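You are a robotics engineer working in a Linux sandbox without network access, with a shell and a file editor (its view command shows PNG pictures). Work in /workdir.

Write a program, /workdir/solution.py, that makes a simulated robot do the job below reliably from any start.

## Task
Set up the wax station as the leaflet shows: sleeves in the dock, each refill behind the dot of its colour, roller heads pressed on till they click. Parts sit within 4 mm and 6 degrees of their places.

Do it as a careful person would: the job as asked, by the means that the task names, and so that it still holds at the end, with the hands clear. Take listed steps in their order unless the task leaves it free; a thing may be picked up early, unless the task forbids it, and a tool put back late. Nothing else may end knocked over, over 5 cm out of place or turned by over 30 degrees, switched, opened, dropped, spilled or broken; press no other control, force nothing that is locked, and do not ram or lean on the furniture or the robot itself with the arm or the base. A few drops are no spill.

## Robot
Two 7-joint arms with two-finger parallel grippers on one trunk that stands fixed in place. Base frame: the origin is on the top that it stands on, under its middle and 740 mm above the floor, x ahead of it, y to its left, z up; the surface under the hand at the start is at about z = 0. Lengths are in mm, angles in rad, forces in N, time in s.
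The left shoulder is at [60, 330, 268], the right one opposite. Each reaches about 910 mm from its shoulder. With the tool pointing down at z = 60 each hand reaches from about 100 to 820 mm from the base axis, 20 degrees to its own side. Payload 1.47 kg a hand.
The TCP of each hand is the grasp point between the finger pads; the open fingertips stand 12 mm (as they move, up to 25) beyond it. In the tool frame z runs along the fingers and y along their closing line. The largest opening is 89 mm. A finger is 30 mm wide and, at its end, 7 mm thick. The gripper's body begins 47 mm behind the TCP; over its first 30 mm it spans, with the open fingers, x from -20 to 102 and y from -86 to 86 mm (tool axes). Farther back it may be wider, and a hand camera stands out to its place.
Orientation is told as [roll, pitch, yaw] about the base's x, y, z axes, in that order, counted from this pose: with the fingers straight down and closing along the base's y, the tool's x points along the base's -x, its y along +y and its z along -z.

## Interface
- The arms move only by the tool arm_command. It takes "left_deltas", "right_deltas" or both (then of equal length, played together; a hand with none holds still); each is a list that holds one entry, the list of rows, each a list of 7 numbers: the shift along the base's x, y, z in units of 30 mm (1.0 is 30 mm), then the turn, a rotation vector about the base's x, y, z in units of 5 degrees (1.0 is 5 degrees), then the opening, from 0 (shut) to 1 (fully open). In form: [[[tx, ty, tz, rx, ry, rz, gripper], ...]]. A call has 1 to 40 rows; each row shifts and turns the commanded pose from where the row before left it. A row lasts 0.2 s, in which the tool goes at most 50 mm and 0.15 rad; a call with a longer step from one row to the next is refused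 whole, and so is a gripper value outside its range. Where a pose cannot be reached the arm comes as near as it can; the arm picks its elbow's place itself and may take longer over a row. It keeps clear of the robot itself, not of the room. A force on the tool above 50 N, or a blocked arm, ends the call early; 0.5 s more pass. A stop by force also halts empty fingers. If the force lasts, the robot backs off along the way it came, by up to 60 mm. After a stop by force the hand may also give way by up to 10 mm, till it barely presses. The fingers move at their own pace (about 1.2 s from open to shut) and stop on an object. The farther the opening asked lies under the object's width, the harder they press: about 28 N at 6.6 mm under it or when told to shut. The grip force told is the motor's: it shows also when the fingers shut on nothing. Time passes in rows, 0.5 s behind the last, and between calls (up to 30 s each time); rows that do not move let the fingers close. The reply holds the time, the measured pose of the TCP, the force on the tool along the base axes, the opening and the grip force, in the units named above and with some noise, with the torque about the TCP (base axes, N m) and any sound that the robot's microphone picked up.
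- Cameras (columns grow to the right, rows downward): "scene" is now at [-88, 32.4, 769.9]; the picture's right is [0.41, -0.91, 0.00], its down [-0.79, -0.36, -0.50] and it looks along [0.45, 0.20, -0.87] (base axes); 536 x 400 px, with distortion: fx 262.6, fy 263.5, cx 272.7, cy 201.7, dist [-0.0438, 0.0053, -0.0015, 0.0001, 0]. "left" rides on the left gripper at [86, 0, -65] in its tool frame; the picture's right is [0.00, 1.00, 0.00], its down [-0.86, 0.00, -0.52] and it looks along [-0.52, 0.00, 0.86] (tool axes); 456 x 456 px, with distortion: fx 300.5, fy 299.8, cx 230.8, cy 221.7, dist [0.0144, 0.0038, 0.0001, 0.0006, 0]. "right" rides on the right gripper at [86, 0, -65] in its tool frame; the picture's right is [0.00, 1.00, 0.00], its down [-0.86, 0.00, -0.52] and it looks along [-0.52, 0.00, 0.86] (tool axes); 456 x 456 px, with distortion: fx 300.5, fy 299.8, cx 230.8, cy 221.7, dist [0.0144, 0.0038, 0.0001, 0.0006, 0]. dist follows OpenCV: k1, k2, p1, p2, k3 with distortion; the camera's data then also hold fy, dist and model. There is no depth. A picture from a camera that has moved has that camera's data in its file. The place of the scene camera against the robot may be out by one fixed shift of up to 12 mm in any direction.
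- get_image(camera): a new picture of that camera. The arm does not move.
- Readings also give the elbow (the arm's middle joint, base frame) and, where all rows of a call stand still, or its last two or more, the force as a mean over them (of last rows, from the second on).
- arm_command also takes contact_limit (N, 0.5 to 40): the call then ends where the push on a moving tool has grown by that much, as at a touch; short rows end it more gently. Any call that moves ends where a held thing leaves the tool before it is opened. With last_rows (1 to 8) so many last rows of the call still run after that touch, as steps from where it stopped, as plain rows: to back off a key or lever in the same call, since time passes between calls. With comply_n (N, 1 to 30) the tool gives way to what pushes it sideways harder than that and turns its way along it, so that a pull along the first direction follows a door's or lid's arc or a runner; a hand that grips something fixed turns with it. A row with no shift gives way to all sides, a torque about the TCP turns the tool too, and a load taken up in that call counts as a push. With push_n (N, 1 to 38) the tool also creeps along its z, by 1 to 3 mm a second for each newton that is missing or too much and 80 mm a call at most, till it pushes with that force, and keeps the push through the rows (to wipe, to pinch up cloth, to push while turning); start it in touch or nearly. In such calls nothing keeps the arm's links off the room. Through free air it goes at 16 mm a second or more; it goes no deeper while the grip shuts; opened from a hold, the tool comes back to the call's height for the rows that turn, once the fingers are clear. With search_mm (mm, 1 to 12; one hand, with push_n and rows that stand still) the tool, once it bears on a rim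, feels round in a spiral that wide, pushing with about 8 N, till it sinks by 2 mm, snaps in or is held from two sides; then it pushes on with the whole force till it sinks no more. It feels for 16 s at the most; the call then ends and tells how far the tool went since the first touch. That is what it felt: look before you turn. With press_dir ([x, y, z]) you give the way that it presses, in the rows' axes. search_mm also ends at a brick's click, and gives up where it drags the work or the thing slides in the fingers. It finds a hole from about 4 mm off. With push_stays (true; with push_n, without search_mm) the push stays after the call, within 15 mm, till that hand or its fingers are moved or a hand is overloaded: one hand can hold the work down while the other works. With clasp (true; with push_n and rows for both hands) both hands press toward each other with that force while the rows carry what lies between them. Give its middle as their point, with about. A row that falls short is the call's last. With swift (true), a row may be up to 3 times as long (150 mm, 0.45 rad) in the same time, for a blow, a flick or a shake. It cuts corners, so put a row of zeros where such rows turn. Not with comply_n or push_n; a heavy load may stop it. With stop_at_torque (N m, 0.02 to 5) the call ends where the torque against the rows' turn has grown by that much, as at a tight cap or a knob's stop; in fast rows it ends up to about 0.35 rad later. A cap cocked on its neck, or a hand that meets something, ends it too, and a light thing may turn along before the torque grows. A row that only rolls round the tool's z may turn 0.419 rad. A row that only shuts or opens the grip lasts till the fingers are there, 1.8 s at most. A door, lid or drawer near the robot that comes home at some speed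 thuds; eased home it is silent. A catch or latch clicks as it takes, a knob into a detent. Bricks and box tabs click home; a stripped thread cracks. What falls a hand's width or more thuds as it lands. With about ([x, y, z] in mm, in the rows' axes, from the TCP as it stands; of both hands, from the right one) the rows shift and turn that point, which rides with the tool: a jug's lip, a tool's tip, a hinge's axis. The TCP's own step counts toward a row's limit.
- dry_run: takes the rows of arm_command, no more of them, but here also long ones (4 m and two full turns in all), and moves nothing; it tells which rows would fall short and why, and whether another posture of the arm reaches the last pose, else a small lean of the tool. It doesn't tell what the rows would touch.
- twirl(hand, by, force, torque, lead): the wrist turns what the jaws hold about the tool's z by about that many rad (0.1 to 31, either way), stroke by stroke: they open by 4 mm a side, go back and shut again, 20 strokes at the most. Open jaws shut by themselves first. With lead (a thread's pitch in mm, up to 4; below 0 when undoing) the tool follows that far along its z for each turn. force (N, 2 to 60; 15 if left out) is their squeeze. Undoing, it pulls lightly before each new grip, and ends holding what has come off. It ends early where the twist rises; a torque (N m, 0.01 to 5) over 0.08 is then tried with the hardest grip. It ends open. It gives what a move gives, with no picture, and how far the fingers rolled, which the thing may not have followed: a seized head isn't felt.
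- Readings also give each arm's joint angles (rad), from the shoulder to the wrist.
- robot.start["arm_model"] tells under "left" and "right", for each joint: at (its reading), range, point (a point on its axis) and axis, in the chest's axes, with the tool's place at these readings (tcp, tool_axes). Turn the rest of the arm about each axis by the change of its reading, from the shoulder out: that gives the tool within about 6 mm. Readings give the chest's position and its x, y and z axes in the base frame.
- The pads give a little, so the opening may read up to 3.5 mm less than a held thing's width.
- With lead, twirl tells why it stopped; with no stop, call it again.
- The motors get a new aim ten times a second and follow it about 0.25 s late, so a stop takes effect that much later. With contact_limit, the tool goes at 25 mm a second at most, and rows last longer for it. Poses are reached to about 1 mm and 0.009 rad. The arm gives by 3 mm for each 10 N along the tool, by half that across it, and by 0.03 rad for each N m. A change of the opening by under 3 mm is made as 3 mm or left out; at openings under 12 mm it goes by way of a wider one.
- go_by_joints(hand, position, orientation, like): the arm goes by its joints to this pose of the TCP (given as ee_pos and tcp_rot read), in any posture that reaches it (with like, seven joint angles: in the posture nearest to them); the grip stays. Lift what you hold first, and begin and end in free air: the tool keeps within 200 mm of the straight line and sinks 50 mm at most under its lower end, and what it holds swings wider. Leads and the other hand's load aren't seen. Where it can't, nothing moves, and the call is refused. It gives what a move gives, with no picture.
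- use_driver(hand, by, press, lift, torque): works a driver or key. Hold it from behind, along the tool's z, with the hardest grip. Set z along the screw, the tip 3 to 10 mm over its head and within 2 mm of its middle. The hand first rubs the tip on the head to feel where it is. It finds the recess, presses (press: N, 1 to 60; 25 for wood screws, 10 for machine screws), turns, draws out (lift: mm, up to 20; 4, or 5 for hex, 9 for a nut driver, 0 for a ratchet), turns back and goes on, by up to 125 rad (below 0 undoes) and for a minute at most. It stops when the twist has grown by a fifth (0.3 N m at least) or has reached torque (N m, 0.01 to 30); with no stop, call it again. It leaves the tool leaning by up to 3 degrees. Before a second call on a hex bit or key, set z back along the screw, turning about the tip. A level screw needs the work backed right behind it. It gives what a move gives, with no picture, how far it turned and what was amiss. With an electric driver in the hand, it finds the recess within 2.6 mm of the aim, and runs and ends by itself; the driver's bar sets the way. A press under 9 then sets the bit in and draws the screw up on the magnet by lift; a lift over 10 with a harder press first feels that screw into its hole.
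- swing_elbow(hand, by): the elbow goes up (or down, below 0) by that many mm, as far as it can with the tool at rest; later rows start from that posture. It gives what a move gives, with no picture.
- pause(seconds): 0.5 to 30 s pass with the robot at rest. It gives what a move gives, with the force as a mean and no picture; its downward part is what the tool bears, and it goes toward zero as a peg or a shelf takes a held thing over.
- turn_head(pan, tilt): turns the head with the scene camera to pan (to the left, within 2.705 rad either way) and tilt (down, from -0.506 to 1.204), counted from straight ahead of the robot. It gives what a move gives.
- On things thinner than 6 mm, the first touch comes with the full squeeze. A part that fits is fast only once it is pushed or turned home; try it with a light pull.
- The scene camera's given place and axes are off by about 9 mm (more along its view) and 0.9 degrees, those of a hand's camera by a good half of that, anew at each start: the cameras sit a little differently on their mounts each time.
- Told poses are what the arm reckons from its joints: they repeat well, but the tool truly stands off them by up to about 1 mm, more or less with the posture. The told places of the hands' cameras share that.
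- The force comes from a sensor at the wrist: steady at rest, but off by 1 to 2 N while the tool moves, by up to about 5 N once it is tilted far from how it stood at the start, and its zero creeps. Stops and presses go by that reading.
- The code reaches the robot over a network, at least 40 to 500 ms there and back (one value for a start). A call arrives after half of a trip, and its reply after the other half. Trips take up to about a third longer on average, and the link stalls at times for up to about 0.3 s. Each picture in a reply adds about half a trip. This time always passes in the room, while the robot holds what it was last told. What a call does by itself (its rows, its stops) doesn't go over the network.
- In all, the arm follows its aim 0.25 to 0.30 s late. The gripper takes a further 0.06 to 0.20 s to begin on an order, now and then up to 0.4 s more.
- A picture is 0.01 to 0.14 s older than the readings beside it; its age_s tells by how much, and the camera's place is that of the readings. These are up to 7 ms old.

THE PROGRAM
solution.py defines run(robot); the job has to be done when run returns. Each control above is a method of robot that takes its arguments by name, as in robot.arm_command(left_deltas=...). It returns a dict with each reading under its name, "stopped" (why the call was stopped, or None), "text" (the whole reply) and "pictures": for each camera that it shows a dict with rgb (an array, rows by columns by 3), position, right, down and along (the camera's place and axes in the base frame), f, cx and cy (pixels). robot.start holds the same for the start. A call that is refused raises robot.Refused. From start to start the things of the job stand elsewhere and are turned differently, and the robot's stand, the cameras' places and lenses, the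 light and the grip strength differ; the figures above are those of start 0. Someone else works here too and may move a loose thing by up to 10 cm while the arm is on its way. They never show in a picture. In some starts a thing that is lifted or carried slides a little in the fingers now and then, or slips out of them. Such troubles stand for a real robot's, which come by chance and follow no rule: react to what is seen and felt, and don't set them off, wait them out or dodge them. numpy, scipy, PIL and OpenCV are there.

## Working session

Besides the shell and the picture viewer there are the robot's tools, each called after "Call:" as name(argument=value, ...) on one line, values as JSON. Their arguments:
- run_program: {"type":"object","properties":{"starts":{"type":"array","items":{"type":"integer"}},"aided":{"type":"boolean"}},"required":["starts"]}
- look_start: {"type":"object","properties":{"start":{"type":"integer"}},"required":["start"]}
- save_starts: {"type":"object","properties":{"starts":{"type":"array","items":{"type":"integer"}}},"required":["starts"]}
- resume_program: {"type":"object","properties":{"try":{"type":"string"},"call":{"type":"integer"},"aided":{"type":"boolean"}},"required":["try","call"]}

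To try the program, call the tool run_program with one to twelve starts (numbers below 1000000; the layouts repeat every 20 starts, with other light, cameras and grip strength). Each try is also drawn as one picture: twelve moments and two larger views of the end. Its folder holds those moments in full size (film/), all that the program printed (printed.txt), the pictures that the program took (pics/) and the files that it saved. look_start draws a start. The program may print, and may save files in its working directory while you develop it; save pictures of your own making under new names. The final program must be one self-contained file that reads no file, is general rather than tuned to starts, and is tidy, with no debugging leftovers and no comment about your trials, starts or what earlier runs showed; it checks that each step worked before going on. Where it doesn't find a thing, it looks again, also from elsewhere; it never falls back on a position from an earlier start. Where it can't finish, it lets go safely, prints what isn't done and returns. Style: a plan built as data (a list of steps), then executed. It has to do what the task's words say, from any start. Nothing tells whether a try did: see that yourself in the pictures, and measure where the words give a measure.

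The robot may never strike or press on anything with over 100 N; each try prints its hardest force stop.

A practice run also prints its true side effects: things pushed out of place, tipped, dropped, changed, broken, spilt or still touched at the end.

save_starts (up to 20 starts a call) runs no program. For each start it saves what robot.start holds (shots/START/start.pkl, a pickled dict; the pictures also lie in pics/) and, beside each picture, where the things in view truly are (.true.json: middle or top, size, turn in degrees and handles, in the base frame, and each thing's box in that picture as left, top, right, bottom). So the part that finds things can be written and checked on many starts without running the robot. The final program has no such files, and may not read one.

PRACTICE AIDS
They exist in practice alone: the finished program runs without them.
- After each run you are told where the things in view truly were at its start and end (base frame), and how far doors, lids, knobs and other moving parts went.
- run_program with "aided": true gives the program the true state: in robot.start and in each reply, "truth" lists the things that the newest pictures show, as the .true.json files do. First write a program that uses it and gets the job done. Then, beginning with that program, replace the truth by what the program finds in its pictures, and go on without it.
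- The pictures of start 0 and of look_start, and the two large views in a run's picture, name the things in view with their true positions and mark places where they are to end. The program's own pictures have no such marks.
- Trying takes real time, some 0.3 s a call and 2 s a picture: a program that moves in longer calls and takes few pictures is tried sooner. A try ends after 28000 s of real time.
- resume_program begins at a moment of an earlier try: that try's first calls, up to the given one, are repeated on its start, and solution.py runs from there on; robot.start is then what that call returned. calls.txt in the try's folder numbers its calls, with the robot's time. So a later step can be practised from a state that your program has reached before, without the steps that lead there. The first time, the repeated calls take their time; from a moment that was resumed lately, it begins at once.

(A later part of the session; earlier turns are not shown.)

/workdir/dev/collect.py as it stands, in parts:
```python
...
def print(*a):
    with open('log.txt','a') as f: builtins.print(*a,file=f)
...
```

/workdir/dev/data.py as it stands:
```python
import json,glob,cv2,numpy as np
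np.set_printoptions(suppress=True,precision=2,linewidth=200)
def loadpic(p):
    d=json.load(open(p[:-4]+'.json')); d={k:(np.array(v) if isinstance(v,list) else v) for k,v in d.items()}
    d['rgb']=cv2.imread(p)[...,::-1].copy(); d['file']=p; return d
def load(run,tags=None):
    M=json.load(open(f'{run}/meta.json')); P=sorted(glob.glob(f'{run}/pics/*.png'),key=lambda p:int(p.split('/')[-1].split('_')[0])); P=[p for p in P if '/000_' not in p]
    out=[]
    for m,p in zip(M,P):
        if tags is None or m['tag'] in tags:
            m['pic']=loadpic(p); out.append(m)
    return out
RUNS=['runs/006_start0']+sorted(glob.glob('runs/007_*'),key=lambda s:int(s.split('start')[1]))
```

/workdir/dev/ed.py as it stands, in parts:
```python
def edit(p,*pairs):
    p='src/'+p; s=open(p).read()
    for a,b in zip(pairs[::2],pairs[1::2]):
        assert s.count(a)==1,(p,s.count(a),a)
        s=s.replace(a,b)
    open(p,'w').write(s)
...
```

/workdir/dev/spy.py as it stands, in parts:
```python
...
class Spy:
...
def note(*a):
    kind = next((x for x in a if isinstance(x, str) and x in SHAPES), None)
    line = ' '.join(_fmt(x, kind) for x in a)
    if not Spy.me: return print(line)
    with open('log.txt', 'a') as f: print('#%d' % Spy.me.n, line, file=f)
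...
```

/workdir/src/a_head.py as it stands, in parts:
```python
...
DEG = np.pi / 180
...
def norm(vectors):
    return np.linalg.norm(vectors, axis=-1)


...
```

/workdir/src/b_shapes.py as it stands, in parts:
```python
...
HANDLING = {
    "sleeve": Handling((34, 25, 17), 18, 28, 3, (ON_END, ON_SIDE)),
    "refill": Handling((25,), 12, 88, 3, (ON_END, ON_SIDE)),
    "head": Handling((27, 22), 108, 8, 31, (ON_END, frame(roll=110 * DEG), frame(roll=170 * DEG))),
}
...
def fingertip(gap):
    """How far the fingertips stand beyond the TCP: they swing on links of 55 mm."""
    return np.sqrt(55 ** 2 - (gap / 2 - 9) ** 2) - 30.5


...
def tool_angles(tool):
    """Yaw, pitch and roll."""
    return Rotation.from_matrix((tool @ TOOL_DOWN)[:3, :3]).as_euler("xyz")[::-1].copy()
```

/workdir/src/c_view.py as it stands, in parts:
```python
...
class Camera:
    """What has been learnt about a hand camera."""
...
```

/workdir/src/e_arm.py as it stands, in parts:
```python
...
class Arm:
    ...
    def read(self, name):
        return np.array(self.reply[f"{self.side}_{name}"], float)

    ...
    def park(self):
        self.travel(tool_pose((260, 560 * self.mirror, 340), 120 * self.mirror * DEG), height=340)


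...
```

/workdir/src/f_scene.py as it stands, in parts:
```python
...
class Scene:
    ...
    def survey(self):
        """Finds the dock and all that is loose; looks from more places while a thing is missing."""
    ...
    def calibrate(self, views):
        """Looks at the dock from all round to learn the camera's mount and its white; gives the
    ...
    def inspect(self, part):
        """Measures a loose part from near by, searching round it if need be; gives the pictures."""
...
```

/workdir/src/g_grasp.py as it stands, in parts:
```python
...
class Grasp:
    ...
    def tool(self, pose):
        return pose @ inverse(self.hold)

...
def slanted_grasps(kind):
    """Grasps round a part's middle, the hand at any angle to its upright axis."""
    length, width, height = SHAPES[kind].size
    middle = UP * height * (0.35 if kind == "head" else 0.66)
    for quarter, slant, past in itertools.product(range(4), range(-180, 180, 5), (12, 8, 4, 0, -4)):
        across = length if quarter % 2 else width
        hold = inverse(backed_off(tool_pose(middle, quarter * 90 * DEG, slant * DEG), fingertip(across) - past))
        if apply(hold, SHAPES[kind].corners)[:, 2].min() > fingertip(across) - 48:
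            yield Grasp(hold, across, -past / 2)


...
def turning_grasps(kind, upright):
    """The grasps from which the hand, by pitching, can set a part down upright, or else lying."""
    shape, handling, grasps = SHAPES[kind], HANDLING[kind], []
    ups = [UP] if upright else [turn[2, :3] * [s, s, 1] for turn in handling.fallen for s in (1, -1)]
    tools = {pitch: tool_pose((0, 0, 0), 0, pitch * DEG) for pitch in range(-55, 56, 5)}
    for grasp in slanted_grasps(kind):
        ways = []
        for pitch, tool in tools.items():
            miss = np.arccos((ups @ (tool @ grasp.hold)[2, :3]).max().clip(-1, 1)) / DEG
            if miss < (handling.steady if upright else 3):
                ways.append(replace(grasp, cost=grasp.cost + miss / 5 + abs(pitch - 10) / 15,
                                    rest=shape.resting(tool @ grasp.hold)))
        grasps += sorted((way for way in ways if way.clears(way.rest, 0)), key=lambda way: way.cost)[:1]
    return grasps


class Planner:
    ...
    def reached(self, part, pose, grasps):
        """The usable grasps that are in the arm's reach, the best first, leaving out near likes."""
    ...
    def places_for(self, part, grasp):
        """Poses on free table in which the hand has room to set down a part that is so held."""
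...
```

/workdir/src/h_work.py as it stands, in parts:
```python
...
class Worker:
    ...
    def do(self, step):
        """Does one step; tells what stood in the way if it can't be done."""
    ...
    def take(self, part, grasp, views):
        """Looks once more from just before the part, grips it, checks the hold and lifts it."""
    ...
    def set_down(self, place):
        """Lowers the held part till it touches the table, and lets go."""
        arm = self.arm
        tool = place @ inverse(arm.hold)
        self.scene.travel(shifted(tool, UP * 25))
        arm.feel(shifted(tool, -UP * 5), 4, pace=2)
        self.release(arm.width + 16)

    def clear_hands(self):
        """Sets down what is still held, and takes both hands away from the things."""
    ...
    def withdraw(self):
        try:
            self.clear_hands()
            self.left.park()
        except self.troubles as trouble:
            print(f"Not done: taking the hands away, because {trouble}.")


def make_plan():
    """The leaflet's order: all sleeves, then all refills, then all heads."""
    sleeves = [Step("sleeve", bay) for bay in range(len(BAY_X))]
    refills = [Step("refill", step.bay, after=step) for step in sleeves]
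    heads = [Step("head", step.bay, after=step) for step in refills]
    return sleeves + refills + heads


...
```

```bash
cd /workdir && ls dev runs && cat dev/spy.py dev/build.py dev/t9.py dev/mkres.py dev/sum.py dev/ed.py
```

```text
dev:
_res.py
base.py
base2.py
build.py
cal.pkl
cal0.py
collect.py
data.py
ed.py
geo.py
geo2.py
lib.py
mkres.py
mont.py
res.py
spy.py
sum.py
t1.py
t10.py
t11.py
t12.py
t13.py
t14.py
t15.py
t16.py
t2.py
t3.py
t4.py
t5.py
t6.py
t7.py
t8.py
t9.py
x1.py
x2.py

runs:
002_start1
003_start0
004_start5
006_start0
007_start1
007_start10
007_start11
007_start12
007_start14
007_start16
007_start17
007_start18
007_start2
007_start3
007_start4
007_start7
008_start2
009_start2
010_start2
011_start2
012_start2
013_start14
013_start3
014_start0
014_start1
014_start10
014_start11
014_start12
014_start14
014_start4
014_start5
014_start6
014_start7
014_start8
014_start9
015_start14
016_start9
017_start9
018_start1
019_start1


import json, time as _time
class Spy:
    me = None
    def __init__(s, r):
        s.r = r; s.start = r.start; s.Refused = r.Refused; s.meta = []; s.truth = []; s.n = 0; Spy.me = s; s.worker = None
    def __getattr__(s, k):
        f = getattr(s.r, k)
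        def g(**a):
            s.n += 1
            return f(**a)
        return g
    def get_image(s, camera):
        s.n += 1
        r = s.r.get_image(camera=camera); T = r.get('truth') or []; s.truth = T['things'] if isinstance(T, dict) else T
        import sys
        f = sys._getframe(1); names = []
        while f and len(names) < 5: names.append(f.f_code.co_name); f = f.f_back
        tag = [n for n in names if n not in ('picture', 'look', '<listcomp>', '<lambda>')][0]
        a = s.worker.arm
        s.meta.append(dict(tag=tag, n=s.n, cam=camera, truth=s.truth, pos=a.at, rot=a.read('tcp_rot'), gap=a.gap, t=a.reply['time'], mount=a.camera.mount.copy(), held=a.held and a.held.kind, hold=a.hold))
        json.dump(s.meta, open('meta.json', 'w'), default=lambda a: np.asarray(a).tolist())
        return r
def _fmt(a, kind=None):
    if isinstance(a, np.ndarray) and a.shape == (4, 4):
        t = "<%.1f %.1f %.1f y%.1f t%.0f>" % (*a[:3, 3], heading(a[:, 0]) / DEG, np.arccos(np.clip(a[2, 2], -1, 1)) / DEG)
        key = dict(sleeve='heater sleeve', refill='wax refill', head='roller head', dock='dock').get(kind)
        T = [u for u in (Spy.me.truth if Spy.me else []) if key and u['name'].endswith(key)]
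        if T:
            c = apply(a, UP * SHAPES[kind].size[2] / 2); u = min(T, key=lambda u: norm(c - u['centre']))
            t += "(err %.1f %.1f %.1f y%.1f)" % (*(c - u['centre']), wrap(heading(a[:, 0]) / DEG - u['yaw'], 180))
        return t
    if isinstance(a, np.ndarray): return '[' + ' '.join('%.2f' % v for v in a.ravel()) + ']'
    if isinstance(a, float): return '%.2f' % a
    return str(a)
def note(*a):
    kind = next((x for x in a if isinstance(x, str) and x in SHAPES), None)
    line = ' '.join(_fmt(x, kind) for x in a)
    if not Spy.me: return print(line)
    with open('log.txt', 'a') as f: print('#%d' % Spy.me.n, line, file=f)
def inhand(arm):
    return _fmt(arm.held.pose, arm.held.kind)
def trace(arm, rows, options):
    ex = [l[:110] for l in arm.reply['text'].split('\n') if l and not l.startswith(('left', 'right', 'chest', 'head pan', 'time', 'stops so far')) and "row's line" not in l]
    if ex: note('    !', ex, arm.at, arm.gap)
    with open('trace.txt', 'a') as f: print('#%d' % Spy.me.n, arm.reply['time'], arm.side, len(rows), options, *[_fmt(x) for x in (arm.at, arm.read('tcp_rot') / DEG, arm.read('wrist_force'), arm.gap, arm.read('elbow'), arm.read('joint angles'))], file=f)
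import sys,glob,re
s=''.join(open(f).read() for f in sorted(glob.glob('src/[a-z]_*.py')))
if sys.argv[1]=='final': s=''.join(l for l in s.splitlines(True) if not l.rstrip().endswith('# DEV'))
else:
    s+=open('dev/spy.py').read()
    for f in sys.argv[2:]: s+='\n'+open(f).read()
compile(s,'solution.py','exec'); open('solution.py','w').write(s); print(len(s.splitlines()),'lines')
exec(open('dev/lib.py').read()); exec(open('dev/spy.py').read())
class R: start=pickle.load(open('shots/0/start.pkl','rb'))
arm=Arm(R(),sys.argv[1]); N=[0]
def reaches(t): N[0]+=1; return True
arm.reaches=reaches
S=Scene(arm); S.dock.pose=frame((366,193,0),-73*DEG)
for t,p in zip(S.furniture,(frame((320,-90,0),-90*DEG),frame((320,470,0),-90*DEG),frame((572,220,0),-93*DEG))): t.pose=p
P=Planner(S)
for kind in HANDLING:
    t0=time.time(); print(kind,len(turning_grasps(kind,upright=True)),len(turning_grasps(kind,upright=False)),time.time()-t0)
    for i,turn in enumerate((frame(),*HANDLING[kind].fallen)):
        for yaw in (0,100,200,290)[:4 if i else 1]:
            p=Thing(kind,WHITE,frame((200,-220,0),yaw*DEG)@SHAPES[kind].resting(turn)); S.parts=[p]; t0=time.time(); N[0]=0
            w=P.to_stand_up(p)
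            print(' ',i,yaw,w and (w[0].width,round(w[0].cost,1),(tool_angles(w[0].tool(p.pose))/DEG)[:2].round(),(tool_angles(w[0].tool(w[1]))/DEG)[:2].round(),_fmt(w[1]),round(fingertip(w[0].width)-apply(w[0].hold,SHAPES[kind].corners)[:,2].min())),N[0],'%.1fs'%(time.time()-t0))
# mkres.py run call -> dev/_res.py
exec(open('dev/lib.py').read()); exec(open('dev/spy.py').read())
run,call='runs/'+sys.argv[1],int(sys.argv[2]); M=[m for m in load(run) if m['n']<=call and m['cam']=='left']
class A: held=None; camera=cam(np.array(M[-1]['mount']))
S=Scene(A()); S.dock.pose=[t for m in M for t in truths(m) if t.kind=='dock'][-1].pose
V=[mkv(m) for m in M[:13]]
for v in V: v.camera=A.camera
S.dock.pose=S.measure(S.dock,V)[0]; white=np.median(S.tints_on_dock(V,-39,39),0); dots=[]
for x in BAY_X:
    seen=S.tints_on_dock(V,x)-white; dots.append(np.median(seen[norm(seen)>=np.median(norm(seen))],0).tolist())
seated=[]
for kind,z in (('sleeve',18),('refill',30),('head',138)):
    for x in BAY_X:
        c=apply(S.dock.pose,(x,BAY_Y,z)); T=[t.pose.tolist() for m in M for t in truths(m) if t.kind==kind and norm(t.pose[:3,3]-c)<4]
        seated.append(T[-1] if T else None)
print([s is not None for s in seated])
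open('dev/_res.py','w').write('RESUME='+repr(dict(mount=M[-1]['mount'],white=white.tolist(),dock=S.dock.pose.tolist(),dots=dots,seated=seated))+'\n'+open('dev/res.py').read())
import sys,glob,re,numpy as np
np.set_printoptions(suppress=True,precision=2,linewidth=200)
S={}
def add(k,v): S.setdefault(k,[]).append(v)
F=r'(-?[\d.]+)'
for f in sorted(sum((glob.glob(f'runs/{a}_*/log.txt') for a in sys.argv[1:]),[])):
    ev=[]
    for l in open(f):
        w=l.split(); e=re.search(r'err (\S+) (\S+) (\S+) y(\S+)\)',l); e=[float(x) for x in e.groups()] if e else []
        if w[1] in('near','hover','found'): add(w[1]+' '+w[2],[float(w[-1])])
        if w[1]=='large': add('large '+w[2],[max(eval(l[l.rindex('['):]))])
        if w[1]=='calib': add('calib',[float(w[2]),float(w[3])])
        if w[1]=='gripped': add('gripped '+w[2],[float(x) for x in w[3:]])
        if w[1]=='grasp' and e: add('grasp '+w[2],e)
        if w[1]=='base': add('base '+w[2],[float(w[-3])]+e[:2])
        if w[1]=='slide': add('slide '+w[6],[float(w[4][:-1]),float(w[5])]+e[2:3])
        if w[1]=='INSERT': add('left '+w[2],[float(w[w.index('left')+1])])
        if w[1]=='PRESS': add('press',[float(w[-1][:-1]),float(w[5][:-1])])
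        if w[1]=='CHECK': add('check '+w[2],[float(w[-3][:-1]),float(w[-2]),float(w[-1])])
        if w[1] in('SETBACK','STANDUP','SEARCHED','FINGERTIPS') or w[1]=='!' and "['heard: snap']" not in l or 'PRESS False' in l or w[1]=='INSERT' and float(w[w.index('left')+1])>7: ev.append(' '.join(w).replace('; the commanded pose is now the measured one','')[:150])
    print(f.split('/')[1],*ev[:14],sep='\n    ' if ev else '')
for k,v in sorted(S.items()):
    n=min(map(len,v)); v=np.array([x[:n] for x in v]); print(k,len(v),' | '.join(' '.join('%.2f'%x for x in c) for c in np.percentile(v,[0,5,50,100],axis=0).T))
def edit(p,*pairs):
    p='src/'+p; s=open(p).read()
    for a,b in zip(pairs[::2],pairs[1::2]):
        assert s.count(a)==1,(p,s.count(a),a)
        s=s.replace(a,b)
    open(p,'w').write(s)
def between(p,a,b,new):
    p='src/'+p; s=open(p).read(); assert s.count(a)==1,(p,s.count(a),a)
    i=s.index(a); j=s.index(b,i+len(a)) if b else len(s)
    open(p,'w').write(s[:i]+new+s[j:])
```

```bash
cd /workdir && cat dev/lib.py dev/res.py && python3 dev/t9.py left
```

```text
import sys,pickle,glob,time; sys.path.insert(0,'dev')
from data import *
for f in sorted(glob.glob('src/[a-z]_*.py')): exec(compile(open(f).read(),f,'exec'))
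C=pickle.load(open('dev/cal.pkl','rb'))
def mount_of(run):
    q=C[run]; m=frame(q[3:6]); m[:3,:3]=Rotation.from_rotvec(q[6:9]).as_matrix(); return m
def cam(m):
    c=Camera(); c.mount=m; return c
def toolof(m): return frame(m['pos'],*m['rot'][::-1])@np.diag([-1.,1,-1,1])
def mkview(run,m):
    v=View(m['pic'],cam(mount_of(run)),[(s,toolof(m)) for s in finger_solids(round(m['gap']))]); v.tool=toolof(m); return v
class TT:
    def __init__(s,t):
        n=t['name']; s.t=t; s.name=n
        s.kind='rack' if 'refill board' in n else 'board' if 'board' in n else 'dock' if 'dock' in n else 'sleeve' if 'sleeve' in n else 'refill' if 'refill' in n else 'head' if 'head' in n else 'leaflet'
        s.shape=SHAPES.get(s.kind); s.pose=frame(np.array(t['centre'])-[0,0,t['size'][2]/2],t['yaw']*DEG)
def truths(m): return [t for t in map(TT,m['truth']) if t.kind]
def draw(view,shape,pose,others=(),size=400,pad=25,text=''):
    e=edge_pieces(shape,pose,view.eye); e=view.project(e[view.sees(e.mean(1),others)])
    if not len(e): return np.zeros((size,size,3),np.uint8)
    c=(e.reshape(-1,2).min(0)+e.reshape(-1,2).max(0))/2; h=np.ptp(e.reshape(-1,2),axis=0).max()/2+pad; s=size/2/h
    A=np.array([[-s,0,size/2+s*c[0]],[0,-s,size/2+s*c[1]]])
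    im=cv2.warpAffine(np.ascontiguousarray(view.picture['rgb'][...,::-1]),A,(size,size),flags=cv2.INTER_CUBIC)
    im=np.clip(im*(250/np.percentile(im,99.5)),0,255).astype(np.uint8)
    for a,b in e@A[:,:2].T+A[:,2]:
        a,b=a*.75+b*.25,a*.25+b*.75
        cv2.line(im,tuple((a*16).astype(int)),tuple((b*16).astype(int)),(0,0,255),1,cv2.LINE_AA,4)
    cv2.putText(im,text,(3,14),0,.45,(0,255,255),1)
    return im
def sheet(I,cols,f='pics/a.png'):
    I=list(I)
    while len(I)%cols: I.append(I[0]*0)
    cv2.imwrite(f,np.vstack([np.hstack(I[i:i+cols]) for i in range(0,len(I),cols)]))
def mkv(m,held=False):
    v=View(m['pic'],cam(np.array(m['mount'])),[(s,toolof(m)) for s in finger_solids(round(m['gap']))]); v.tool=toolof(m); return v
# resume: rebuilds what the program knew (seated parts from the truth of the given run)
def run(robot):
    robot = Spy(robot); worker = Worker(robot); robot.worker = worker; S = worker.scene; R = RESUME
    worker.left.wrist_zero, worker.right.wrist_zero = 168 * DEG, -171 * DEG
    for a in (worker.left, worker.right): a.aim = a.coordinates(a.tool)
    c = worker.left.camera; c.mount[:] = R['mount']; c.white = np.array(R['white']); c.calibrated = True
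    S.dock.pose = np.array(R['dock']); S.dots = [tuple(d) for d in R['dots']]
    for d in S.dots: S.parts += [Thing("sleeve", WHITE), Thing("refill", d), Thing("head", WHITE)]
    plan = make_plan()
    for step, pose in zip(plan, R['seated']):
        if pose is not None:
            p = step.part = S.parts[3 * step.bay + list(HANDLING).index(step.kind)]; p.pose = np.array(pose); p.seated = True
    for step in plan:
        reason = not step.part and worker.do(step)
        if reason: print(f"Not done: {step}, because {reason}.")
    worker.withdraw()
sleeve 324 464 0.37427473068237305
  0 0 (62, np.float64(-5.2), array([90.,  5.]), array([180.,   5.]), '<190.0 0.0 0.0 y90.0 t0>', 47) 2 0.0s
  1 0 (38, np.float64(7.0), array([ 0., 35.]), array([ 90., -55.]), '<190.0 -0.0 0.0 y90.0 t0>', 44) 2 0.1s
  1 100 (38, np.float64(6.4), array([100.,  35.]), array([ 90., -55.]), '<190.0 -0.0 0.0 y90.0 t0>', 44) 2 0.0s
  1 200 (38, np.float64(5.2), array([ 20., -35.]), array([90., 55.]), '<190.0 0.0 0.0 y-90.0 t0>', 44) 2 0.0s
  1 290 (38, np.float64(5.2), array([110., -35.]), array([90., 55.]), '<190.0 0.0 0.0 y-90.0 t0>', 44) 2 0.0s
  2 0 (62, np.float64(0.9), array([ 90., -35.]), array([180.,  55.]), '<190.0 0.0 0.0 y90.0 t0>', 42) 2 0.0s
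  2 100 (62, np.float64(2.8), array([10., 35.]), array([180., -55.]), '<190.0 -0.0 0.0 y-90.0 t0>', 42) 2 0.1s
  2 200 (62, np.float64(2.6), array([110.,  35.]), array([180., -55.]), '<190.0 -0.0 0.0 y-90.0 t0>', 42) 2 0.0s
  2 290 (62, np.float64(1.2), array([ 20., -35.]), array([180.,  55.]), '<190.0 0.0 0.0 y90.0 t0>', 42) 2 0.0s
refill 328 406 0.3979029655456543
  0 0 (49, np.float64(-3.2), array([90.,  5.]), array([90.,  5.]), '<190.0 0.0 0.0 y-0.0 t0>', 48) 2 0.0s
  1 0 (23, np.float64(2.9), array([ 0., 35.]), array([ 90., -55.]), '<190.0 -0.0 0.0 y90.0 t0>', 48) 2 0.1s
  1 100 (23, np.float64(2.4), array([100.,  35.]), array([ 90., -55.]), '<190.0 -0.0 0.0 y90.0 t0>', 48) 2 0.0s
  1 200 (23, np.float64(1.2), array([ 20., -35.]), array([90., 55.]), '<190.0 0.0 0.0 y-90.0 t0>', 48) 2 0.0s
  1 290 (23, np.float64(1.2), array([110., -35.]), array([90., 55.]), '<190.0 0.0 0.0 y-90.0 t0>', 48) 2 0.0s
  2 0 (49, np.float64(4.9), array([ 90., -35.]), array([90., 55.]), '<190.0 -0.0 0.0 y-0.0 t0>', 29) 2 0.0s
  2 100 (49, np.float64(6.8), array([10., 35.]), array([ 90., -55.]), '<190.0 0.0 0.0 y180.0 t0>', 29) 2 0.0s
  2 200 (49, np.float64(6.6), array([110.,  35.]), array([ 90., -55.]), '<190.0 0.0 0.0 y180.0 t0>', 29) 2 0.0s
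  2 290 (49, np.float64(5.2), array([ 20., -35.]), array([90., 55.]), '<190.0 -0.0 0.0 y-0.0 t0>', 29) 2 0.0s
head 536 776 1.010256052017212
  0 0 (51, np.float64(-2.9), array([90.,  0.]), array([150.,   0.]), '<190.0 0.0 0.0 y60.0 t0>', 28) 2 0.0s
  1 0 (25, np.float64(4.2), array([ 0., 55.]), array([ 90., -15.]), '<190.0 -5.1 8.0 y90.0 t20>', 42) 2 0.1s
  1 100 (25, np.float64(3.7), array([100.,  55.]), array([ 90., -15.]), '<190.0 -5.1 8.0 y90.0 t20>', 42) 2 0.0s
  1 200 (25, np.float64(2.6), array([ 20., -40.]), array([90., 25.]), '<190.0 6.3 9.9 y-90.0 t25>', 43) 2 0.0s
  1 290 (25, np.float64(2.7), array([110., -40.]), array([90., 25.]), '<190.0 6.3 9.9 y-90.0 t25>', 43) 2 0.0s
  2 0 (51, np.float64(9.6), array([ 90., -35.]), array([150.,  50.]), '<184.5 3.2 4.4 y60.0 t25>', 13) 2 0.0s
  2 100 (51, np.float64(11.8), array([10., 50.]), array([ 30., -35.]), '<184.5 -3.2 4.4 y120.0 t25>', 15) 2 0.0s
  2 200 (51, np.float64(11.7), array([110.,  50.]), array([ 30., -35.]), '<184.5 -3.2 4.4 y120.0 t25>', 15) 2 0.0s
  2 290 (51, np.float64(9.9), array([ 20., -35.]), array([150.,  50.]), '<184.5 3.2 4.4 y60.0 t25>', 13) 2 0.0s
  3 0 None 75 0.8s
  3 100 None 75 0.8s
  3 200 None 75 0.8s
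  3 290 None 75 0.8s
```

View /workdir/start0/pics/000_scene.png

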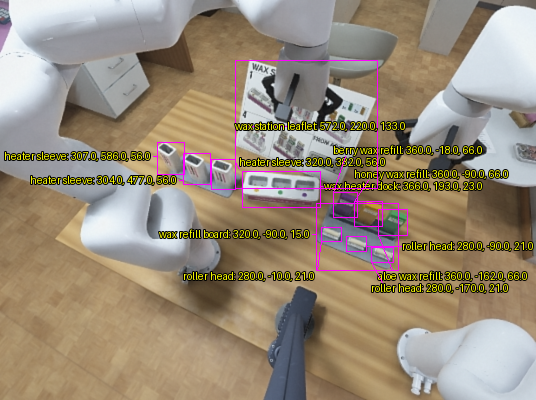

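```bash
cd /workdir && python3 - <<'E'
exec(open('dev/ed.py').read())
edit('g_grasp.py',
"fingertip(across) - 48:\n            yield Grasp(hold, across, -past / 2)","fingertip(across) - 54 + across / 5:\n            yield Grasp(hold, across, 3 * (quarter % 2) - past / 2)",
"for turn in handling.fallen for s in (1, -1)]","for turn in handling.fallen[:2] for s in (1, -1)]")
E
python3 dev/t9.py left | sed 's/np.float64//; s/array//g'
```

```text
sleeve 240 402 0.32651567459106445
  0 0 (38, (-4.2), ([0., 0.]), ([90.,  0.]), '<190.0 0.0 0.0 y90.0 t0>', 46) 2 0.0s
  1 0 (38, (7.0), ([ 0., 35.]), ([ 90., -55.]), '<190.0 -0.0 0.0 y90.0 t0>', 44) 2 0.1s
  1 100 (38, (6.4), ([100.,  35.]), ([ 90., -55.]), '<190.0 -0.0 0.0 y90.0 t0>', 44) 2 0.0s
  1 200 (38, (5.2), ([ 20., -35.]), ([90., 55.]), '<190.0 0.0 0.0 y-90.0 t0>', 44) 2 0.0s
  1 290 (38, (5.2), ([110., -35.]), ([90., 55.]), '<190.0 0.0 0.0 y-90.0 t0>', 44) 2 0.0s
  2 0 (62, (5.9), ([ 90., -35.]), ([180.,  55.]), '<190.0 0.0 0.0 y90.0 t0>', 38) 2 0.0s
  2 100 (62, (7.8), ([10., 35.]), ([180., -55.]), '<190.0 -0.0 0.0 y-90.0 t0>', 38) 2 0.0s
  2 200 (62, (7.6), ([110.,  35.]), ([180., -55.]), '<190.0 -0.0 0.0 y-90.0 t0>', 38) 2 0.0s
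  2 290 (62, (6.2), ([ 20., -35.]), ([180.,  55.]), '<190.0 0.0 0.0 y90.0 t0>', 38) 2 0.0s
refill 314 414 0.3797636032104492
  0 0 (23, (-2.5), ([0., 5.]), ([90.,  5.]), '<190.0 0.0 0.0 y90.0 t0>', 49) 2 0.0s
  1 0 (23, (2.9), ([ 0., 35.]), ([ 90., -55.]), '<190.0 -0.0 0.0 y90.0 t0>', 48) 2 0.1s
  1 100 (23, (2.4), ([100.,  35.]), ([ 90., -55.]), '<190.0 -0.0 0.0 y90.0 t0>', 48) 2 0.0s
  1 200 (23, (1.2), ([ 20., -35.]), ([90., 55.]), '<190.0 0.0 0.0 y-90.0 t0>', 48) 2 0.0s
  1 290 (23, (1.2), ([110., -35.]), ([90., 55.]), '<190.0 0.0 0.0 y-90.0 t0>', 48) 2 0.0s
  2 0 (49, (7.9), ([ 90., -35.]), ([90., 55.]), '<190.0 -0.0 0.0 y-0.0 t0>', 29) 2 0.0s
  2 100 (49, (9.8), ([10., 35.]), ([ 90., -55.]), '<190.0 0.0 0.0 y180.0 t0>', 29) 2 0.0s
  2 200 (49, (9.6), ([110.,  35.]), ([ 90., -55.]), '<190.0 0.0 0.0 y180.0 t0>', 29) 2 0.0s
  2 290 (49, (8.2), ([ 20., -35.]), ([90., 55.]), '<190.0 -0.0 0.0 y-0.0 t0>', 29) 2 0.0s
head 536 640 0.9582176208496094
  0 0 (25, (-2.2), ([0., 0.]), ([90.,  0.]), '<190.0 0.0 0.0 y90.0 t0>', 28) 2 0.0s
  1 0 (25, (4.2), ([ 0., 55.]), ([ 90., -15.]), '<190.0 -5.1 8.0 y90.0 t20>', 42) 2 0.1s
  1 100 (25, (3.7), ([100.,  55.]), ([ 90., -15.]), '<190.0 -5.1 8.0 y90.0 t20>', 42) 2 0.0s
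  1 200 (25, (2.6), ([ 20., -40.]), ([90., 25.]), '<190.0 6.3 9.9 y-90.0 t25>', 43) 2 0.0s
  1 290 (25, (2.7), ([110., -40.]), ([90., 25.]), '<190.0 6.3 9.9 y-90.0 t25>', 43) 2 0.0s
  2 0 (51, (12.6), ([ 90., -35.]), ([150.,  50.]), '<184.5 3.2 4.4 y60.0 t25>', 13) 2 0.0s
  2 100 (51, (14.8), ([10., 50.]), ([ 30., -35.]), '<184.5 -3.2 4.4 y120.0 t25>', 15) 2 0.0s
  2 200 (51, (14.7), ([110.,  50.]), ([ 30., -35.]), '<184.5 -3.2 4.4 y120.0 t25>', 15) 2 0.0s
  2 290 (51, (12.9), ([ 20., -35.]), ([150.,  50.]), '<184.5 3.2 4.4 y60.0 t25>', 13) 2 0.0s
  3 0 (25, (3.5), ([  7., -34.]), ([90., 55.]), '<190.0 15.0 25.5 y50.2 t90>', 26) 3 0.0s
  3 100 (25, (3.3), ([107., -34.]), ([90., 55.]), '<190.0 15.0 25.5 y50.2 t90>', 26) 3 0.0s
  3 200 (25, (3.4), ([ 13., -34.]), ([90., 55.]), '<190.0 15.0 25.5 y-90.0 t90>', 26) 3 0.0s
  3 290 (25, (3.2), ([103., -34.]), ([90., 55.]), '<190.0 15.0 25.5 y-90.0 t90>', 26) 3 0.0s
```

```bash
cd /workdir && cat > dev/lay.py <<'E'
# practice fixture: gently lays some parts on the table, then runs the normal plan
def lay(worker, rng, kind, which, area):
    global SPARE_SPOTS
    S = worker.scene; keep = SPARE_SPOTS
    parts = [p for p in S.parts if p.kind == kind and p.pose is not None and p.upright]
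    part = parts[rng.integers(len(parts))]
    views = S.inspect(part); up = HANDLING[kind].fallen[which][2, :3]
    G = [g for g in turning_grasps(kind, upright=False) if np.allclose(np.abs(g.rest[2, :3]), np.abs(up), atol=0.06)]
    SPARE_SPOTS = [s for s in rng.uniform(*area, (80, 2)) if min(norm(s - (60, 330)), norm(s - (60, -330))) > 160]
    P = worker.planner
    for g in itertools.islice(P.reached(part, part.pose, G), 4):
        places = list(itertools.islice(P.places_for(part, g), 6))
        if places:
            place = places[rng.integers(len(places))]
            note("LAY", kind, place, tool_angles(g.tool(part.pose)) / DEG, tool_angles(g.tool(place)) / DEG)
            worker.take(part, g, views); worker.set_down(place); break
    else: note("LAY none", kind)
    SPARE_SPOTS = keep

def run(robot):
    robot = Spy(robot); worker = Worker(robot); robot.worker = worker
    rng = np.random.default_rng(int(abs(robot.start["left_ee_pos"][0]) * 100) + SEED)
    worker.clear_hands(); worker.scene.survey()
    for kind in KINDS:
        try:
            if kind == "far":
                worker.left.park(); worker.scene.arm = worker.right; worker.scene.calibrate([])
                lay(worker, rng, ("head", "head", "refill")[rng.integers(3)], 1, ((250, -420), (480, -330)))
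                worker.clear_hands(); worker.right.camera = Camera()
            else: lay(worker, rng, kind, int(rng.random() < 0.7), ((120, -300), (420, 300)))
        except worker.troubles as t:
            note("LAY SETBACK", t); worker.clear_hands(); worker.scene.survey()
    for step in make_plan():
        reason = worker.do(step)
        if reason: print(f"Not done: {step}, because {reason}.")
    worker.withdraw()
E
echo 'SEED=0; KINDS=("sleeve","refill","head")' > dev/_k.py
sed -i "s/('SETBACK','STANDUP','SEARCHED','FINGERTIPS')/('SETBACK','STANDUP','SEARCHED','FINGERTIPS','LAY')/; s/ev\[:14\]/ev[:24]/; s/\[:150\]/[:190]/" dev/sum.py
python3 dev/build.py dev
```

```text
1325 lines
```

Call:
run_program(starts=[13,15,16,17,18,19], aided=true)

```text
start 13: the program ran to its end; ended at 509 s after 287 calls; force stops 0; side effects: none; picture: runs/020_start13/film.png
truly, at the start (base frame, mm): wax heater dock middle [322.0, 139.0, 23.0], turned -96.0 degrees; heater sleeve middle [320.0, 508.0, 56.0], turned -90.0 degrees; honey wax refill middle [360.0, -140.0, 66.0], turned -90.0 degrees; heater sleeve middle [320.0, 420.0, 56.0], turned -90.0 degrees; aloe wax refill middle [360.0, -212.0, 66.0], turned -90.0 degrees; heater sleeve middle [320.0, 332.0, 56.0], turned -90.0 degrees; berry wax refill middle [360.0, -68.0, 66.0], turned -90.0 degrees; roller head middle [280.0, -60.0, 21.0], turned -90.0 degrees; roller head middle [295.0, -142.0, 21.0], turned -77.0 degrees; roller head middle [280.0, -220.0, 21.0], turned -90.0 degrees; wax station leaflet middle [588.0, 165.0, 133.0], turned -92.0 degrees; wax refill board middle [320.0, -140.0, 15.0], turned -90.0 degrees; heater sleeve board middle [320.0, 420.0, 3.0], turned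 -90.0 degrees
truly, at the end (base frame, mm): wax heater dock middle [322.0, 139.0, 23.0], turned -96.0 degrees; heater sleeve middle [323.0, 61.0, 68.0], turned 84.0 degrees; honey wax refill middle [338.0, 217.0, 88.0], turned -96.0 degrees; heater sleeve middle [331.0, 139.0, 68.0], turned -96.0 degrees; aloe wax refill middle [332.0, 139.0, 88.0], turned -96.0 degrees; heater sleeve middle [338.0, 216.0, 68.0], turned -96.0 degrees; berry wax refill middle [323.0, 62.0, 88.0], turned -96.0 degrees; roller head middle [338.0, 217.0, 153.0], turned -96.0 degrees; roller head middle [323.0, 62.0, 153.0], turned -96.0 degrees; roller head middle [332.0, 139.0, 153.0], turned -96.0 degrees; heater sleeve board middle [320.0, 420.0, 3.0], turned -90.0 degrees

start 15: the program ran to its end; ended at 567 s after 311 calls; force stops 0; side effects: none; picture: runs/020_start15/film.png
truly, at the start (base frame, mm): wax heater dock middle [397.0, 179.0, 23.0], turned -92.0 degrees; heater sleeve middle [320.0, 558.0, 56.0], turned -90.0 degrees; honey wax refill middle [360.0, -90.0, 66.0], turned -90.0 degrees; heater sleeve middle [320.0, 470.0, 56.0], turned -90.0 degrees; aloe wax refill middle [360.0, -162.0, 66.0], turned -90.0 degrees; heater sleeve middle [320.0, 382.0, 56.0], turned -90.0 degrees; berry wax refill middle [360.0, -18.0, 66.0], turned -90.0 degrees; roller head middle [280.0, -10.0, 21.0], turned -90.0 degrees; roller head middle [280.0, -90.0, 21.0], turned -90.0 degrees; roller head middle [280.0, -170.0, 21.0], turned -90.0 degrees; wax refill board middle [320.0, -90.0, 15.0], turned -90.0 degrees; wax station leaflet middle [574.0, 197.0, 133.0], turned -89.0 degrees
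truly, at the end (base frame, mm): wax heater dock middle [397.0, 179.0, 23.0], turned -92.0 degrees; heater sleeve middle [403.0, 100.0, 68.0], turned 88.0 degrees; honey wax refill middle [409.0, 258.0, 88.0], turned -92.0 degrees; heater sleeve middle [406.0, 179.0, 68.0], turned -92.0 degrees; aloe wax refill middle [405.0, 179.0, 88.0], turned -92.0 degrees; heater sleeve middle [409.0, 257.0, 68.0], turned -92.0 degrees; berry wax refill middle [402.0, 100.0, 88.0], turned -92.0 degrees; roller head middle [402.0, 100.0, 153.0], turned 88.0 degrees; roller head middle [409.0, 258.0, 153.0], turned -93.0 degrees; roller head middle [405.0, 179.0, 153.0], turned -92.0 degrees; heater sleeve board middle [320.0, 470.0, 3.0], turned -90.0 degrees

start 16: the program ran to its end; ended at 577 s after 306 calls; force stops 0; side effects: none; picture: runs/020_start16/film.png
truly, at the start (base frame, mm): wax heater dock middle [300.0, 191.0, 23.0], turned -70.0 degrees; heater sleeve middle [270.0, 558.0, 56.0], turned -90.0 degrees; honey wax refill middle [310.0, -90.0, 66.0], turned -90.0 degrees; heater sleeve middle [259.0, 476.0, 56.0], turned 174.0 degrees; aloe wax refill middle [310.0, -162.0, 66.0], turned -90.0 degrees; heater sleeve middle [270.0, 382.0, 56.0], turned -90.0 degrees; berry wax refill middle [310.0, -18.0, 66.0], turned -90.0 degrees; roller head middle [230.0, -10.0, 21.0], turned -90.0 degrees; roller head middle [230.0, -90.0, 21.0], turned -90.0 degrees; roller head middle [230.0, -170.0, 21.0], turned -90.0 degrees; wax station leaflet middle [523.0, 183.0, 133.0], turned -90.0 degrees; wax refill board middle [270.0, -90.0, 15.0], turned -90.0 degrees; heater sleeve board middle [270.0, 470.0, 3.0], turned -90.0 degrees
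truly, at the end (base frame, mm): wax heater dock middle [300.0, 190.0, 23.0], turned -70.0 degrees; heater sleeve middle [335.0, 120.0, 68.0], turned 110.0 degrees; honey wax refill middle [280.0, 268.0, 88.0], turned -70.0 degrees; heater sleeve middle [280.0, 267.0, 68.0], turned 110.0 degrees; aloe wax refill middle [307.0, 193.0, 88.0], turned -70.0 degrees; heater sleeve middle [308.0, 193.0, 68.0], turned -70.0 degrees; berry wax refill middle [336.0, 120.0, 88.0], turned -70.0 degrees; roller head middle [336.0, 120.0, 153.0], turned -70.0 degrees; roller head middle [280.0, 268.0, 153.0], turned -70.0 degrees; roller head middle [307.0, 193.0, 153.0], turned -70.0 degrees; heater sleeve board middle [270.0, 470.0, 3.0], turned -90.0 degrees

start 17: the program ran to its end; ended at 858 s after 465 calls; force stops 0; side effects: none; picture: runs/020_start17/film.png
truly, at the start (base frame, mm): wax heater dock middle [277.0, 196.0, 23.0], turned -89.0 degrees; heater sleeve middle [231.0, 553.0, 56.0], turned 56.0 degrees; honey wax refill middle [289.0, -94.0, 66.0], turned -78.0 degrees; heater sleeve middle [220.0, 470.0, 56.0], turned -90.0 degrees; aloe wax refill middle [305.0, -165.0, 66.0], turned -78.0 degrees; heater sleeve middle [220.0, 382.0, 56.0], turned -90.0 degrees; berry wax refill middle [274.0, -24.0, 66.0], turned -78.0 degrees; roller head middle [194.0, -33.0, 21.0], turned -78.0 degrees; roller head middle [211.0, -112.0, 21.0], turned -78.0 degrees; roller head middle [228.0, -190.0, 21.0], turned -78.0 degrees; wax station leaflet middle [479.0, 155.0, 133.0], turned -94.0 degrees; wax refill board middle [250.0, -103.0, 15.0], turned -78.0 degrees
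truly, at the end (base frame, mm): wax heater dock middle [277.0, 196.0, 23.0], turned -89.0 degrees; heater sleeve middle [284.0, 274.0, 68.0], turned -89.0 degrees; honey wax refill middle [284.0, 275.0, 88.0], turned -89.0 degrees; heater sleeve middle [220.0, 470.0, 56.0], turned -90.0 degrees; aloe wax refill middle [305.0, -165.0, 66.0], turned -78.0 degrees; heater sleeve middle [220.0, 382.0, 56.0], turned -90.0 degrees; berry wax refill middle [274.0, -24.0, 66.0], turned -78.0 degrees; roller head middle [194.0, -33.0, 21.0], turned -78.0 degrees; roller head middle [284.0, 275.0, 153.0], turned -89.0 degrees; roller head middle [228.0, -190.0, 21.0], turned -78.0 degrees; heater sleeve board middle [220.0, 470.0, 3.0], turned -90.0 degrees
Not done: sleeve in bay 2, because the arm does not reach there.
Not done: sleeve in bay 3, because the arm does not reach there.
Not done: refill in bay 2, because there is no sleeve in bay 2.
Not done: refill in bay 3, because there is no sleeve in bay 3.
Not done: head in bay 2, because there is no refill in bay 2.
Not done: head in bay 3, because there is no refill in bay 3.

start 18: the program ran to its end; ended at 447 s after 290 calls; force stops 0; side effects: none; picture: runs/020_start18/film.png
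truly, at the start (base frame, mm): wax heater dock middle [308.0, 94.0, 23.0], turned -94.0 degrees; heater sleeve middle [281.0, 482.0, 56.0], turned 156.0 degrees; honey wax refill middle [310.0, -190.0, 66.0], turned -90.0 degrees; heater sleeve middle [253.0, 356.0, 56.0], turned 18.0 degrees; aloe wax refill middle [310.0, -262.0, 66.0], turned -90.0 degrees; heater sleeve middle [270.0, 282.0, 56.0], turned -90.0 degrees; berry wax refill middle [310.0, -118.0, 66.0], turned -90.0 degrees; roller head middle [230.0, -110.0, 21.0], turned -90.0 degrees; roller head middle [221.0, -195.0, 21.0], turned -33.0 degrees; roller head middle [230.0, -270.0, 21.0], turned -90.0 degrees; wax station leaflet middle [502.0, 136.0, 133.0], turned -87.0 degrees; wax refill board middle [270.0, -190.0, 15.0], turned -90.0 degrees
truly, at the end (base frame, mm): wax heater dock middle [308.0, 94.0, 23.0], turned -94.0 degrees; heater sleeve middle [322.0, 172.0, 68.0], turned 86.0 degrees; honey wax refill middle [321.0, 173.0, 88.0], turned -94.0 degrees; heater sleeve middle [310.0, 16.0, 68.0], turned -94.0 degrees; aloe wax refill middle [315.0, 92.0, 88.0], turned -96.0 degrees; heater sleeve middle [316.0, 93.0, 68.0], turned -95.0 degrees; berry wax refill middle [310.0, 17.0, 88.0], turned -94.0 degrees; roller head middle [321.0, 173.0, 153.0], turned -94.0 degrees; roller head middle [310.0, 17.0, 153.0], turned -94.0 degrees; roller head middle [315.0, 92.0, 153.0], turned -96.0 degrees; heater sleeve board middle [270.0, 370.0, 3.0], turned -90.0 degrees

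start 19: the program ran to its end; ended at 489 s after 291 calls; force stops 0; side effects: none; picture: runs/020_start19/film.png
truly, at the start (base frame, mm): wax heater dock middle [330.0, 85.0, 23.0], turned -83.0 degrees; heater sleeve middle [320.0, 458.0, 56.0], turned -90.0 degrees; honey wax refill middle [360.0, -190.0, 66.0], turned -90.0 degrees; heater sleeve middle [320.0, 370.0, 56.0], turned -90.0 degrees; aloe wax refill middle [360.0, -262.0, 66.0], turned -90.0 degrees; heater sleeve middle [300.0, 299.0, 56.0], turned -6.0 degrees; berry wax refill middle [360.0, -118.0, 66.0], turned -90.0 degrees; roller head middle [280.0, -110.0, 21.0], turned -90.0 degrees; roller head middle [280.0, -190.0, 21.0], turned -90.0 degrees; roller head middle [280.0, -270.0, 21.0], turned -90.0 degrees; wax station leaflet middle [527.0, 102.0, 133.0], turned -94.0 degrees; wax refill board middle [320.0, -190.0, 15.0], turned -90.0 degrees; heater sleeve board middle [320.0, 370.0, 3.0], turned -90.0 degrees
truly, at the end (base frame, mm): wax heater dock middle [330.0, 85.0, 23.0], turned -83.0 degrees; heater sleeve middle [349.0, 8.0, 68.0], turned -83.0 degrees; honey wax refill middle [328.0, 165.0, 88.0], turned -83.0 degrees; heater sleeve middle [328.0, 164.0, 68.0], turned -83.0 degrees; aloe wax refill middle [337.0, 87.0, 88.0], turned -82.0 degrees; heater sleeve middle [338.0, 87.0, 68.0], turned -82.0 degrees; berry wax refill middle [348.0, 9.0, 88.0], turned -83.0 degrees; roller head middle [328.0, 165.0, 153.0], turned -83.0 degrees; roller head middle [337.0, 87.0, 153.0], turned -83.0 degrees; roller head middle [348.0, 9.0, 153.0], turned -83.0 degrees; heater sleeve board middle [320.0, 370.0, 3.0], turned -90.0 degrees
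```

```bash
cd /workdir && python3 dev/sum.py 020 | cut -c1-200; grep -n -m3 -B8 SETBACK runs/020_start17/log.txt | cut -c1-170
```

```text
020_start13
020_start15
    #187 SETBACK head in bay 1 the head is no longer where it was
020_start16
    #187 SETBACK head in bay 1 the head is no longer where it was
020_start17
    #63 SETBACK sleeve in bay 2 the arm does not reach there
    #85 SETBACK sleeve in bay 2 the arm does not reach there
    #107 SETBACK sleeve in bay 2 the arm does not reach there
    #129 SETBACK sleeve in bay 2 the arm does not reach there
    #151 SETBACK sleeve in bay 2 the arm does not reach there
    #173 SETBACK sleeve in bay 2 the arm does not reach there
    #195 SETBACK sleeve in bay 2 the arm does not reach there
    #217 SETBACK sleeve in bay 2 the arm does not reach there
    #239 SETBACK sleeve in bay 3 the arm does not reach there
    #261 SETBACK sleeve in bay 3 the arm does not reach there
    #283 SETBACK sleeve in bay 3 the arm does not reach there
    #305 SETBACK sleeve in bay 3 the arm does not reach there
    #327 SETBACK sleeve in bay 3 the arm does not reach there
    #349 SETBACK sleeve in bay 3 the arm does not reach there
    #371 SETBACK sleeve in bay 3 the arm does not reach there
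    #393 SETBACK sleeve in bay 3 the arm does not reach there
020_start18
020_start19
base dock 16 0.70 0.72 0.77 0.86 | -0.50 -0.50 -0.05 1.10 | -0.70 -0.55 0.20 0.60
base refill 16 0.66 0.67 0.70 0.81 | -0.50 -0.43 -0.05 0.80 | -1.40 -1.18 -0.20 0.60
base sleeve 16 0.46 0.54 0.71 0.87 | -0.80 -0.65 -0.00 1.20 | -1.20 -0.97 -0.25 0.60
calib 18 27.00 27.00 29.00 32.00 | 0.11 0.12 0.17 0.20
check head 16 -1.82 -1.78 -1.37 -0.85 | 0.53 0.55 0.61 0.67 | 0.98 0.98 1.00 1.00
check refill 16 -0.95 -0.83 -0.45 0.07 | 0.61 0.66 0.70 0.80 | 0.99 1.00 1.00 1.00
check sleeve 16 -0.87 -0.84 -0.41 -0.02 | 0.74 0.74 0.79 0.84 | 0.98 0.99 0.99 1.00
found head 72 0.51 0.57 0.63 0.76
found refill 66 0.56 0.62 0.70 0.79
found sleeve 50 0.78 0.80 0.86 0.90
grasp head 16 -0.70 -0.47 -0.10 1.50 | -0.70 -0.62 -0.40 0.30 | -1.40 -1.25 -0.70 -0.10 | -0.70 -0.33 0.00 0.50
grasp refill 16 -0.50 -0.35 0.10 1.60 | -0.20 -0.20 -0.10 0.20 | -1.10 -1.02 -0.40 0.40 | -0.20 -0.20 -0.00 0.70
grasp sleeve 32 -0.20 -0.15 0.40 0.60 | -0.40 -0.40 0.10 0.70 | -0.90 -0.90 -0.65 0.10 | -0.60 -0.24 0.25 0.40
gripped head 16 24.80 24.80 24.85 51.30 | -0.19 -0.18 0.24 0.62 | 0.65 0.67 0.71 0.76
gripped refill 16 22.70 22.70 22.80 23.20 | -0.24 -0.21 0.23 0.94 | 0.47 0.47 0.56 0.69
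gripped sleeve 16 37.90 37.90 38.00 38.10 | -0.25 -0.14 0.28 0.67 | 0.50 0.61 0.76 0.83
hover head 18 0.12 0.14 0.81 0.85
hover refill 16 0.73 0.73 0.81 0.87
hover sleeve 32 0.75 0.79 0.88 0.92
large board 24 0.72 0.75 0.76 0.92
large dock 6 0.45 0.46 0.52 0.69
large leaflet 24 0.70 0.70 0.72 0.87
large rack 24 0.64 0.65 0.70 0.79
left head 16 4.62 4.62 5.21 5.94
left refill 16 -0.98 -0.85 -0.22 0.38
left sleeve 16 -1.18 -0.90 -0.29 0.19
near head 18 0.59 0.61 0.69 0.77
near refill 16 0.58 0.63 0.69 0.76
near sleeve 32 0.78 0.80 0.84 0.89
press 16 13.00 13.07 19.25 23.40 | -6.90 -6.75 -6.25 -5.10
slide head 16 -3.56 -2.97 -0.20 0.60 | 0.53 0.55 0.64 0.72 | -1.70 -1.55 -0.60 0.30
slide refill 16 -0.36 -0.35 0.15 1.47 | 0.53 0.54 0.59 0.73 | -1.10 -0.88 -0.55 0.20
slide sleeve 16 -0.46 -0.42 0.45 0.66 | 0.56 0.58 0.69 0.77 | -1.00 -0.85 -0.60 -0.10
25-#44   slide [1.17 0.50 -0.46] 0.71 sleeve <284.0 274.3 66.9 y-88.7 t0>(err -0.3 -0.7 -0.1 y0.3)
26-#46   INSERT sleeve in bay 1 (0, 0) left -0.29 [-0.90 -0.40 0.80]
27-#53   CHECK sleeve <284.4 273.5 18.0 y-89.3 t0>(err 0.4 -0.5 -0.0 y-0.3) [0.30 -0.52 -0.02] 0.83 1.00
28-#53 STEP sleeve in bay 2
29-#57   near sleeve <220.6 382.2 5.3 y90.3 t0>(err 0.6 0.2 -0.7 y0.3) 0.83
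30-#57   lean sleeve <220.9 382.0 5.3 y90.3 t0>(err 0.7 0.2 -0.7 y0.3) 0.28 0.01
31-#60   hover sleeve <220.6 382.2 6.2 y90.2 t0>(err 0.6 0.2 0.2 y0.2) 0.92
32-#60   grasp sleeve <220.6 382.2 5.5 y90.3 t0>(err 0.6 0.2 -0.5 y0.3) 38 54 1.24 [-0.00 0.00 89.58]
33:#63 SETBACK sleeve in bay 2 the arm does not reach there
--
42-#75 found head <194.6 -33.8 4.4 y102.5 t0>(err 0.6 -0.8 -1.6 y0.5) 0.63
43-#75 found head <211.6 -111.8 4.0 y102.5 t0>(err 0.6 0.2 -2.0 y0.5) 0.63
44-#75 found head <229.1 -190.3 4.0 y103.0 t0>(err 1.1 -0.3 -2.0 y1.0) 0.59
45-#75 STEP sleeve in bay 2
46-#79   near sleeve <220.6 382.3 5.1 y90.2 t0>(err 0.6 0.3 -0.9 y0.2) 0.82
47-#79   lean sleeve <220.9 381.9 5.0 y90.2 t0>(err 0.7 0.1 -1.0 y0.2) 0.37 0.03
48-#82   hover sleeve <220.5 382.2 6.2 y90.3 t0>(err 0.5 0.2 0.2 y0.3) 0.91
49-#82   grasp sleeve <220.6 382.2 5.3 y90.3 t0>(err 0.6 0.2 -0.7 y0.3) 38 54 1.24 [-0.00 0.00 89.58]
50:#85 SETBACK sleeve in bay 2 the arm does not reach there
--
59-#97 found head <211.8 -111.9 4.0 y-77.3 t0>(err 0.8 0.1 -2.0 y0.7) 0.65
60-#97 found head <194.5 -33.7 4.3 y-77.5 t0>(err 0.5 -0.7 -1.7 y0.5) 0.63
61-#97 found head <229.1 -190.4 4.4 y102.4 t0>(err 1.1 -0.4 -1.6 y0.4) 0.61
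62-#97 STEP sleeve in bay 2
63-#101   near sleeve <220.5 382.2 5.1 y-89.7 t0>(err 0.5 0.2 -0.9 y0.3) 0.85
64-#101   lean sleeve <220.7 381.9 5.0 y-89.7 t0>(err 0.6 0.1 -1.0 y0.3) 0.29 0.02
65-#104   hover sleeve <220.3 382.0 6.2 y-89.6 t0>(err 0.3 0.0 0.2 y0.4) 0.90
66-#104   grasp sleeve <220.4 382.1 5.3 y-89.7 t0>(err 0.4 0.1 -0.7 y0.3) 38 54 1.24 [0.00 -0.00 89.58]
67:#107 SETBACK sleeve in bay 2 the arm does not reach there
```

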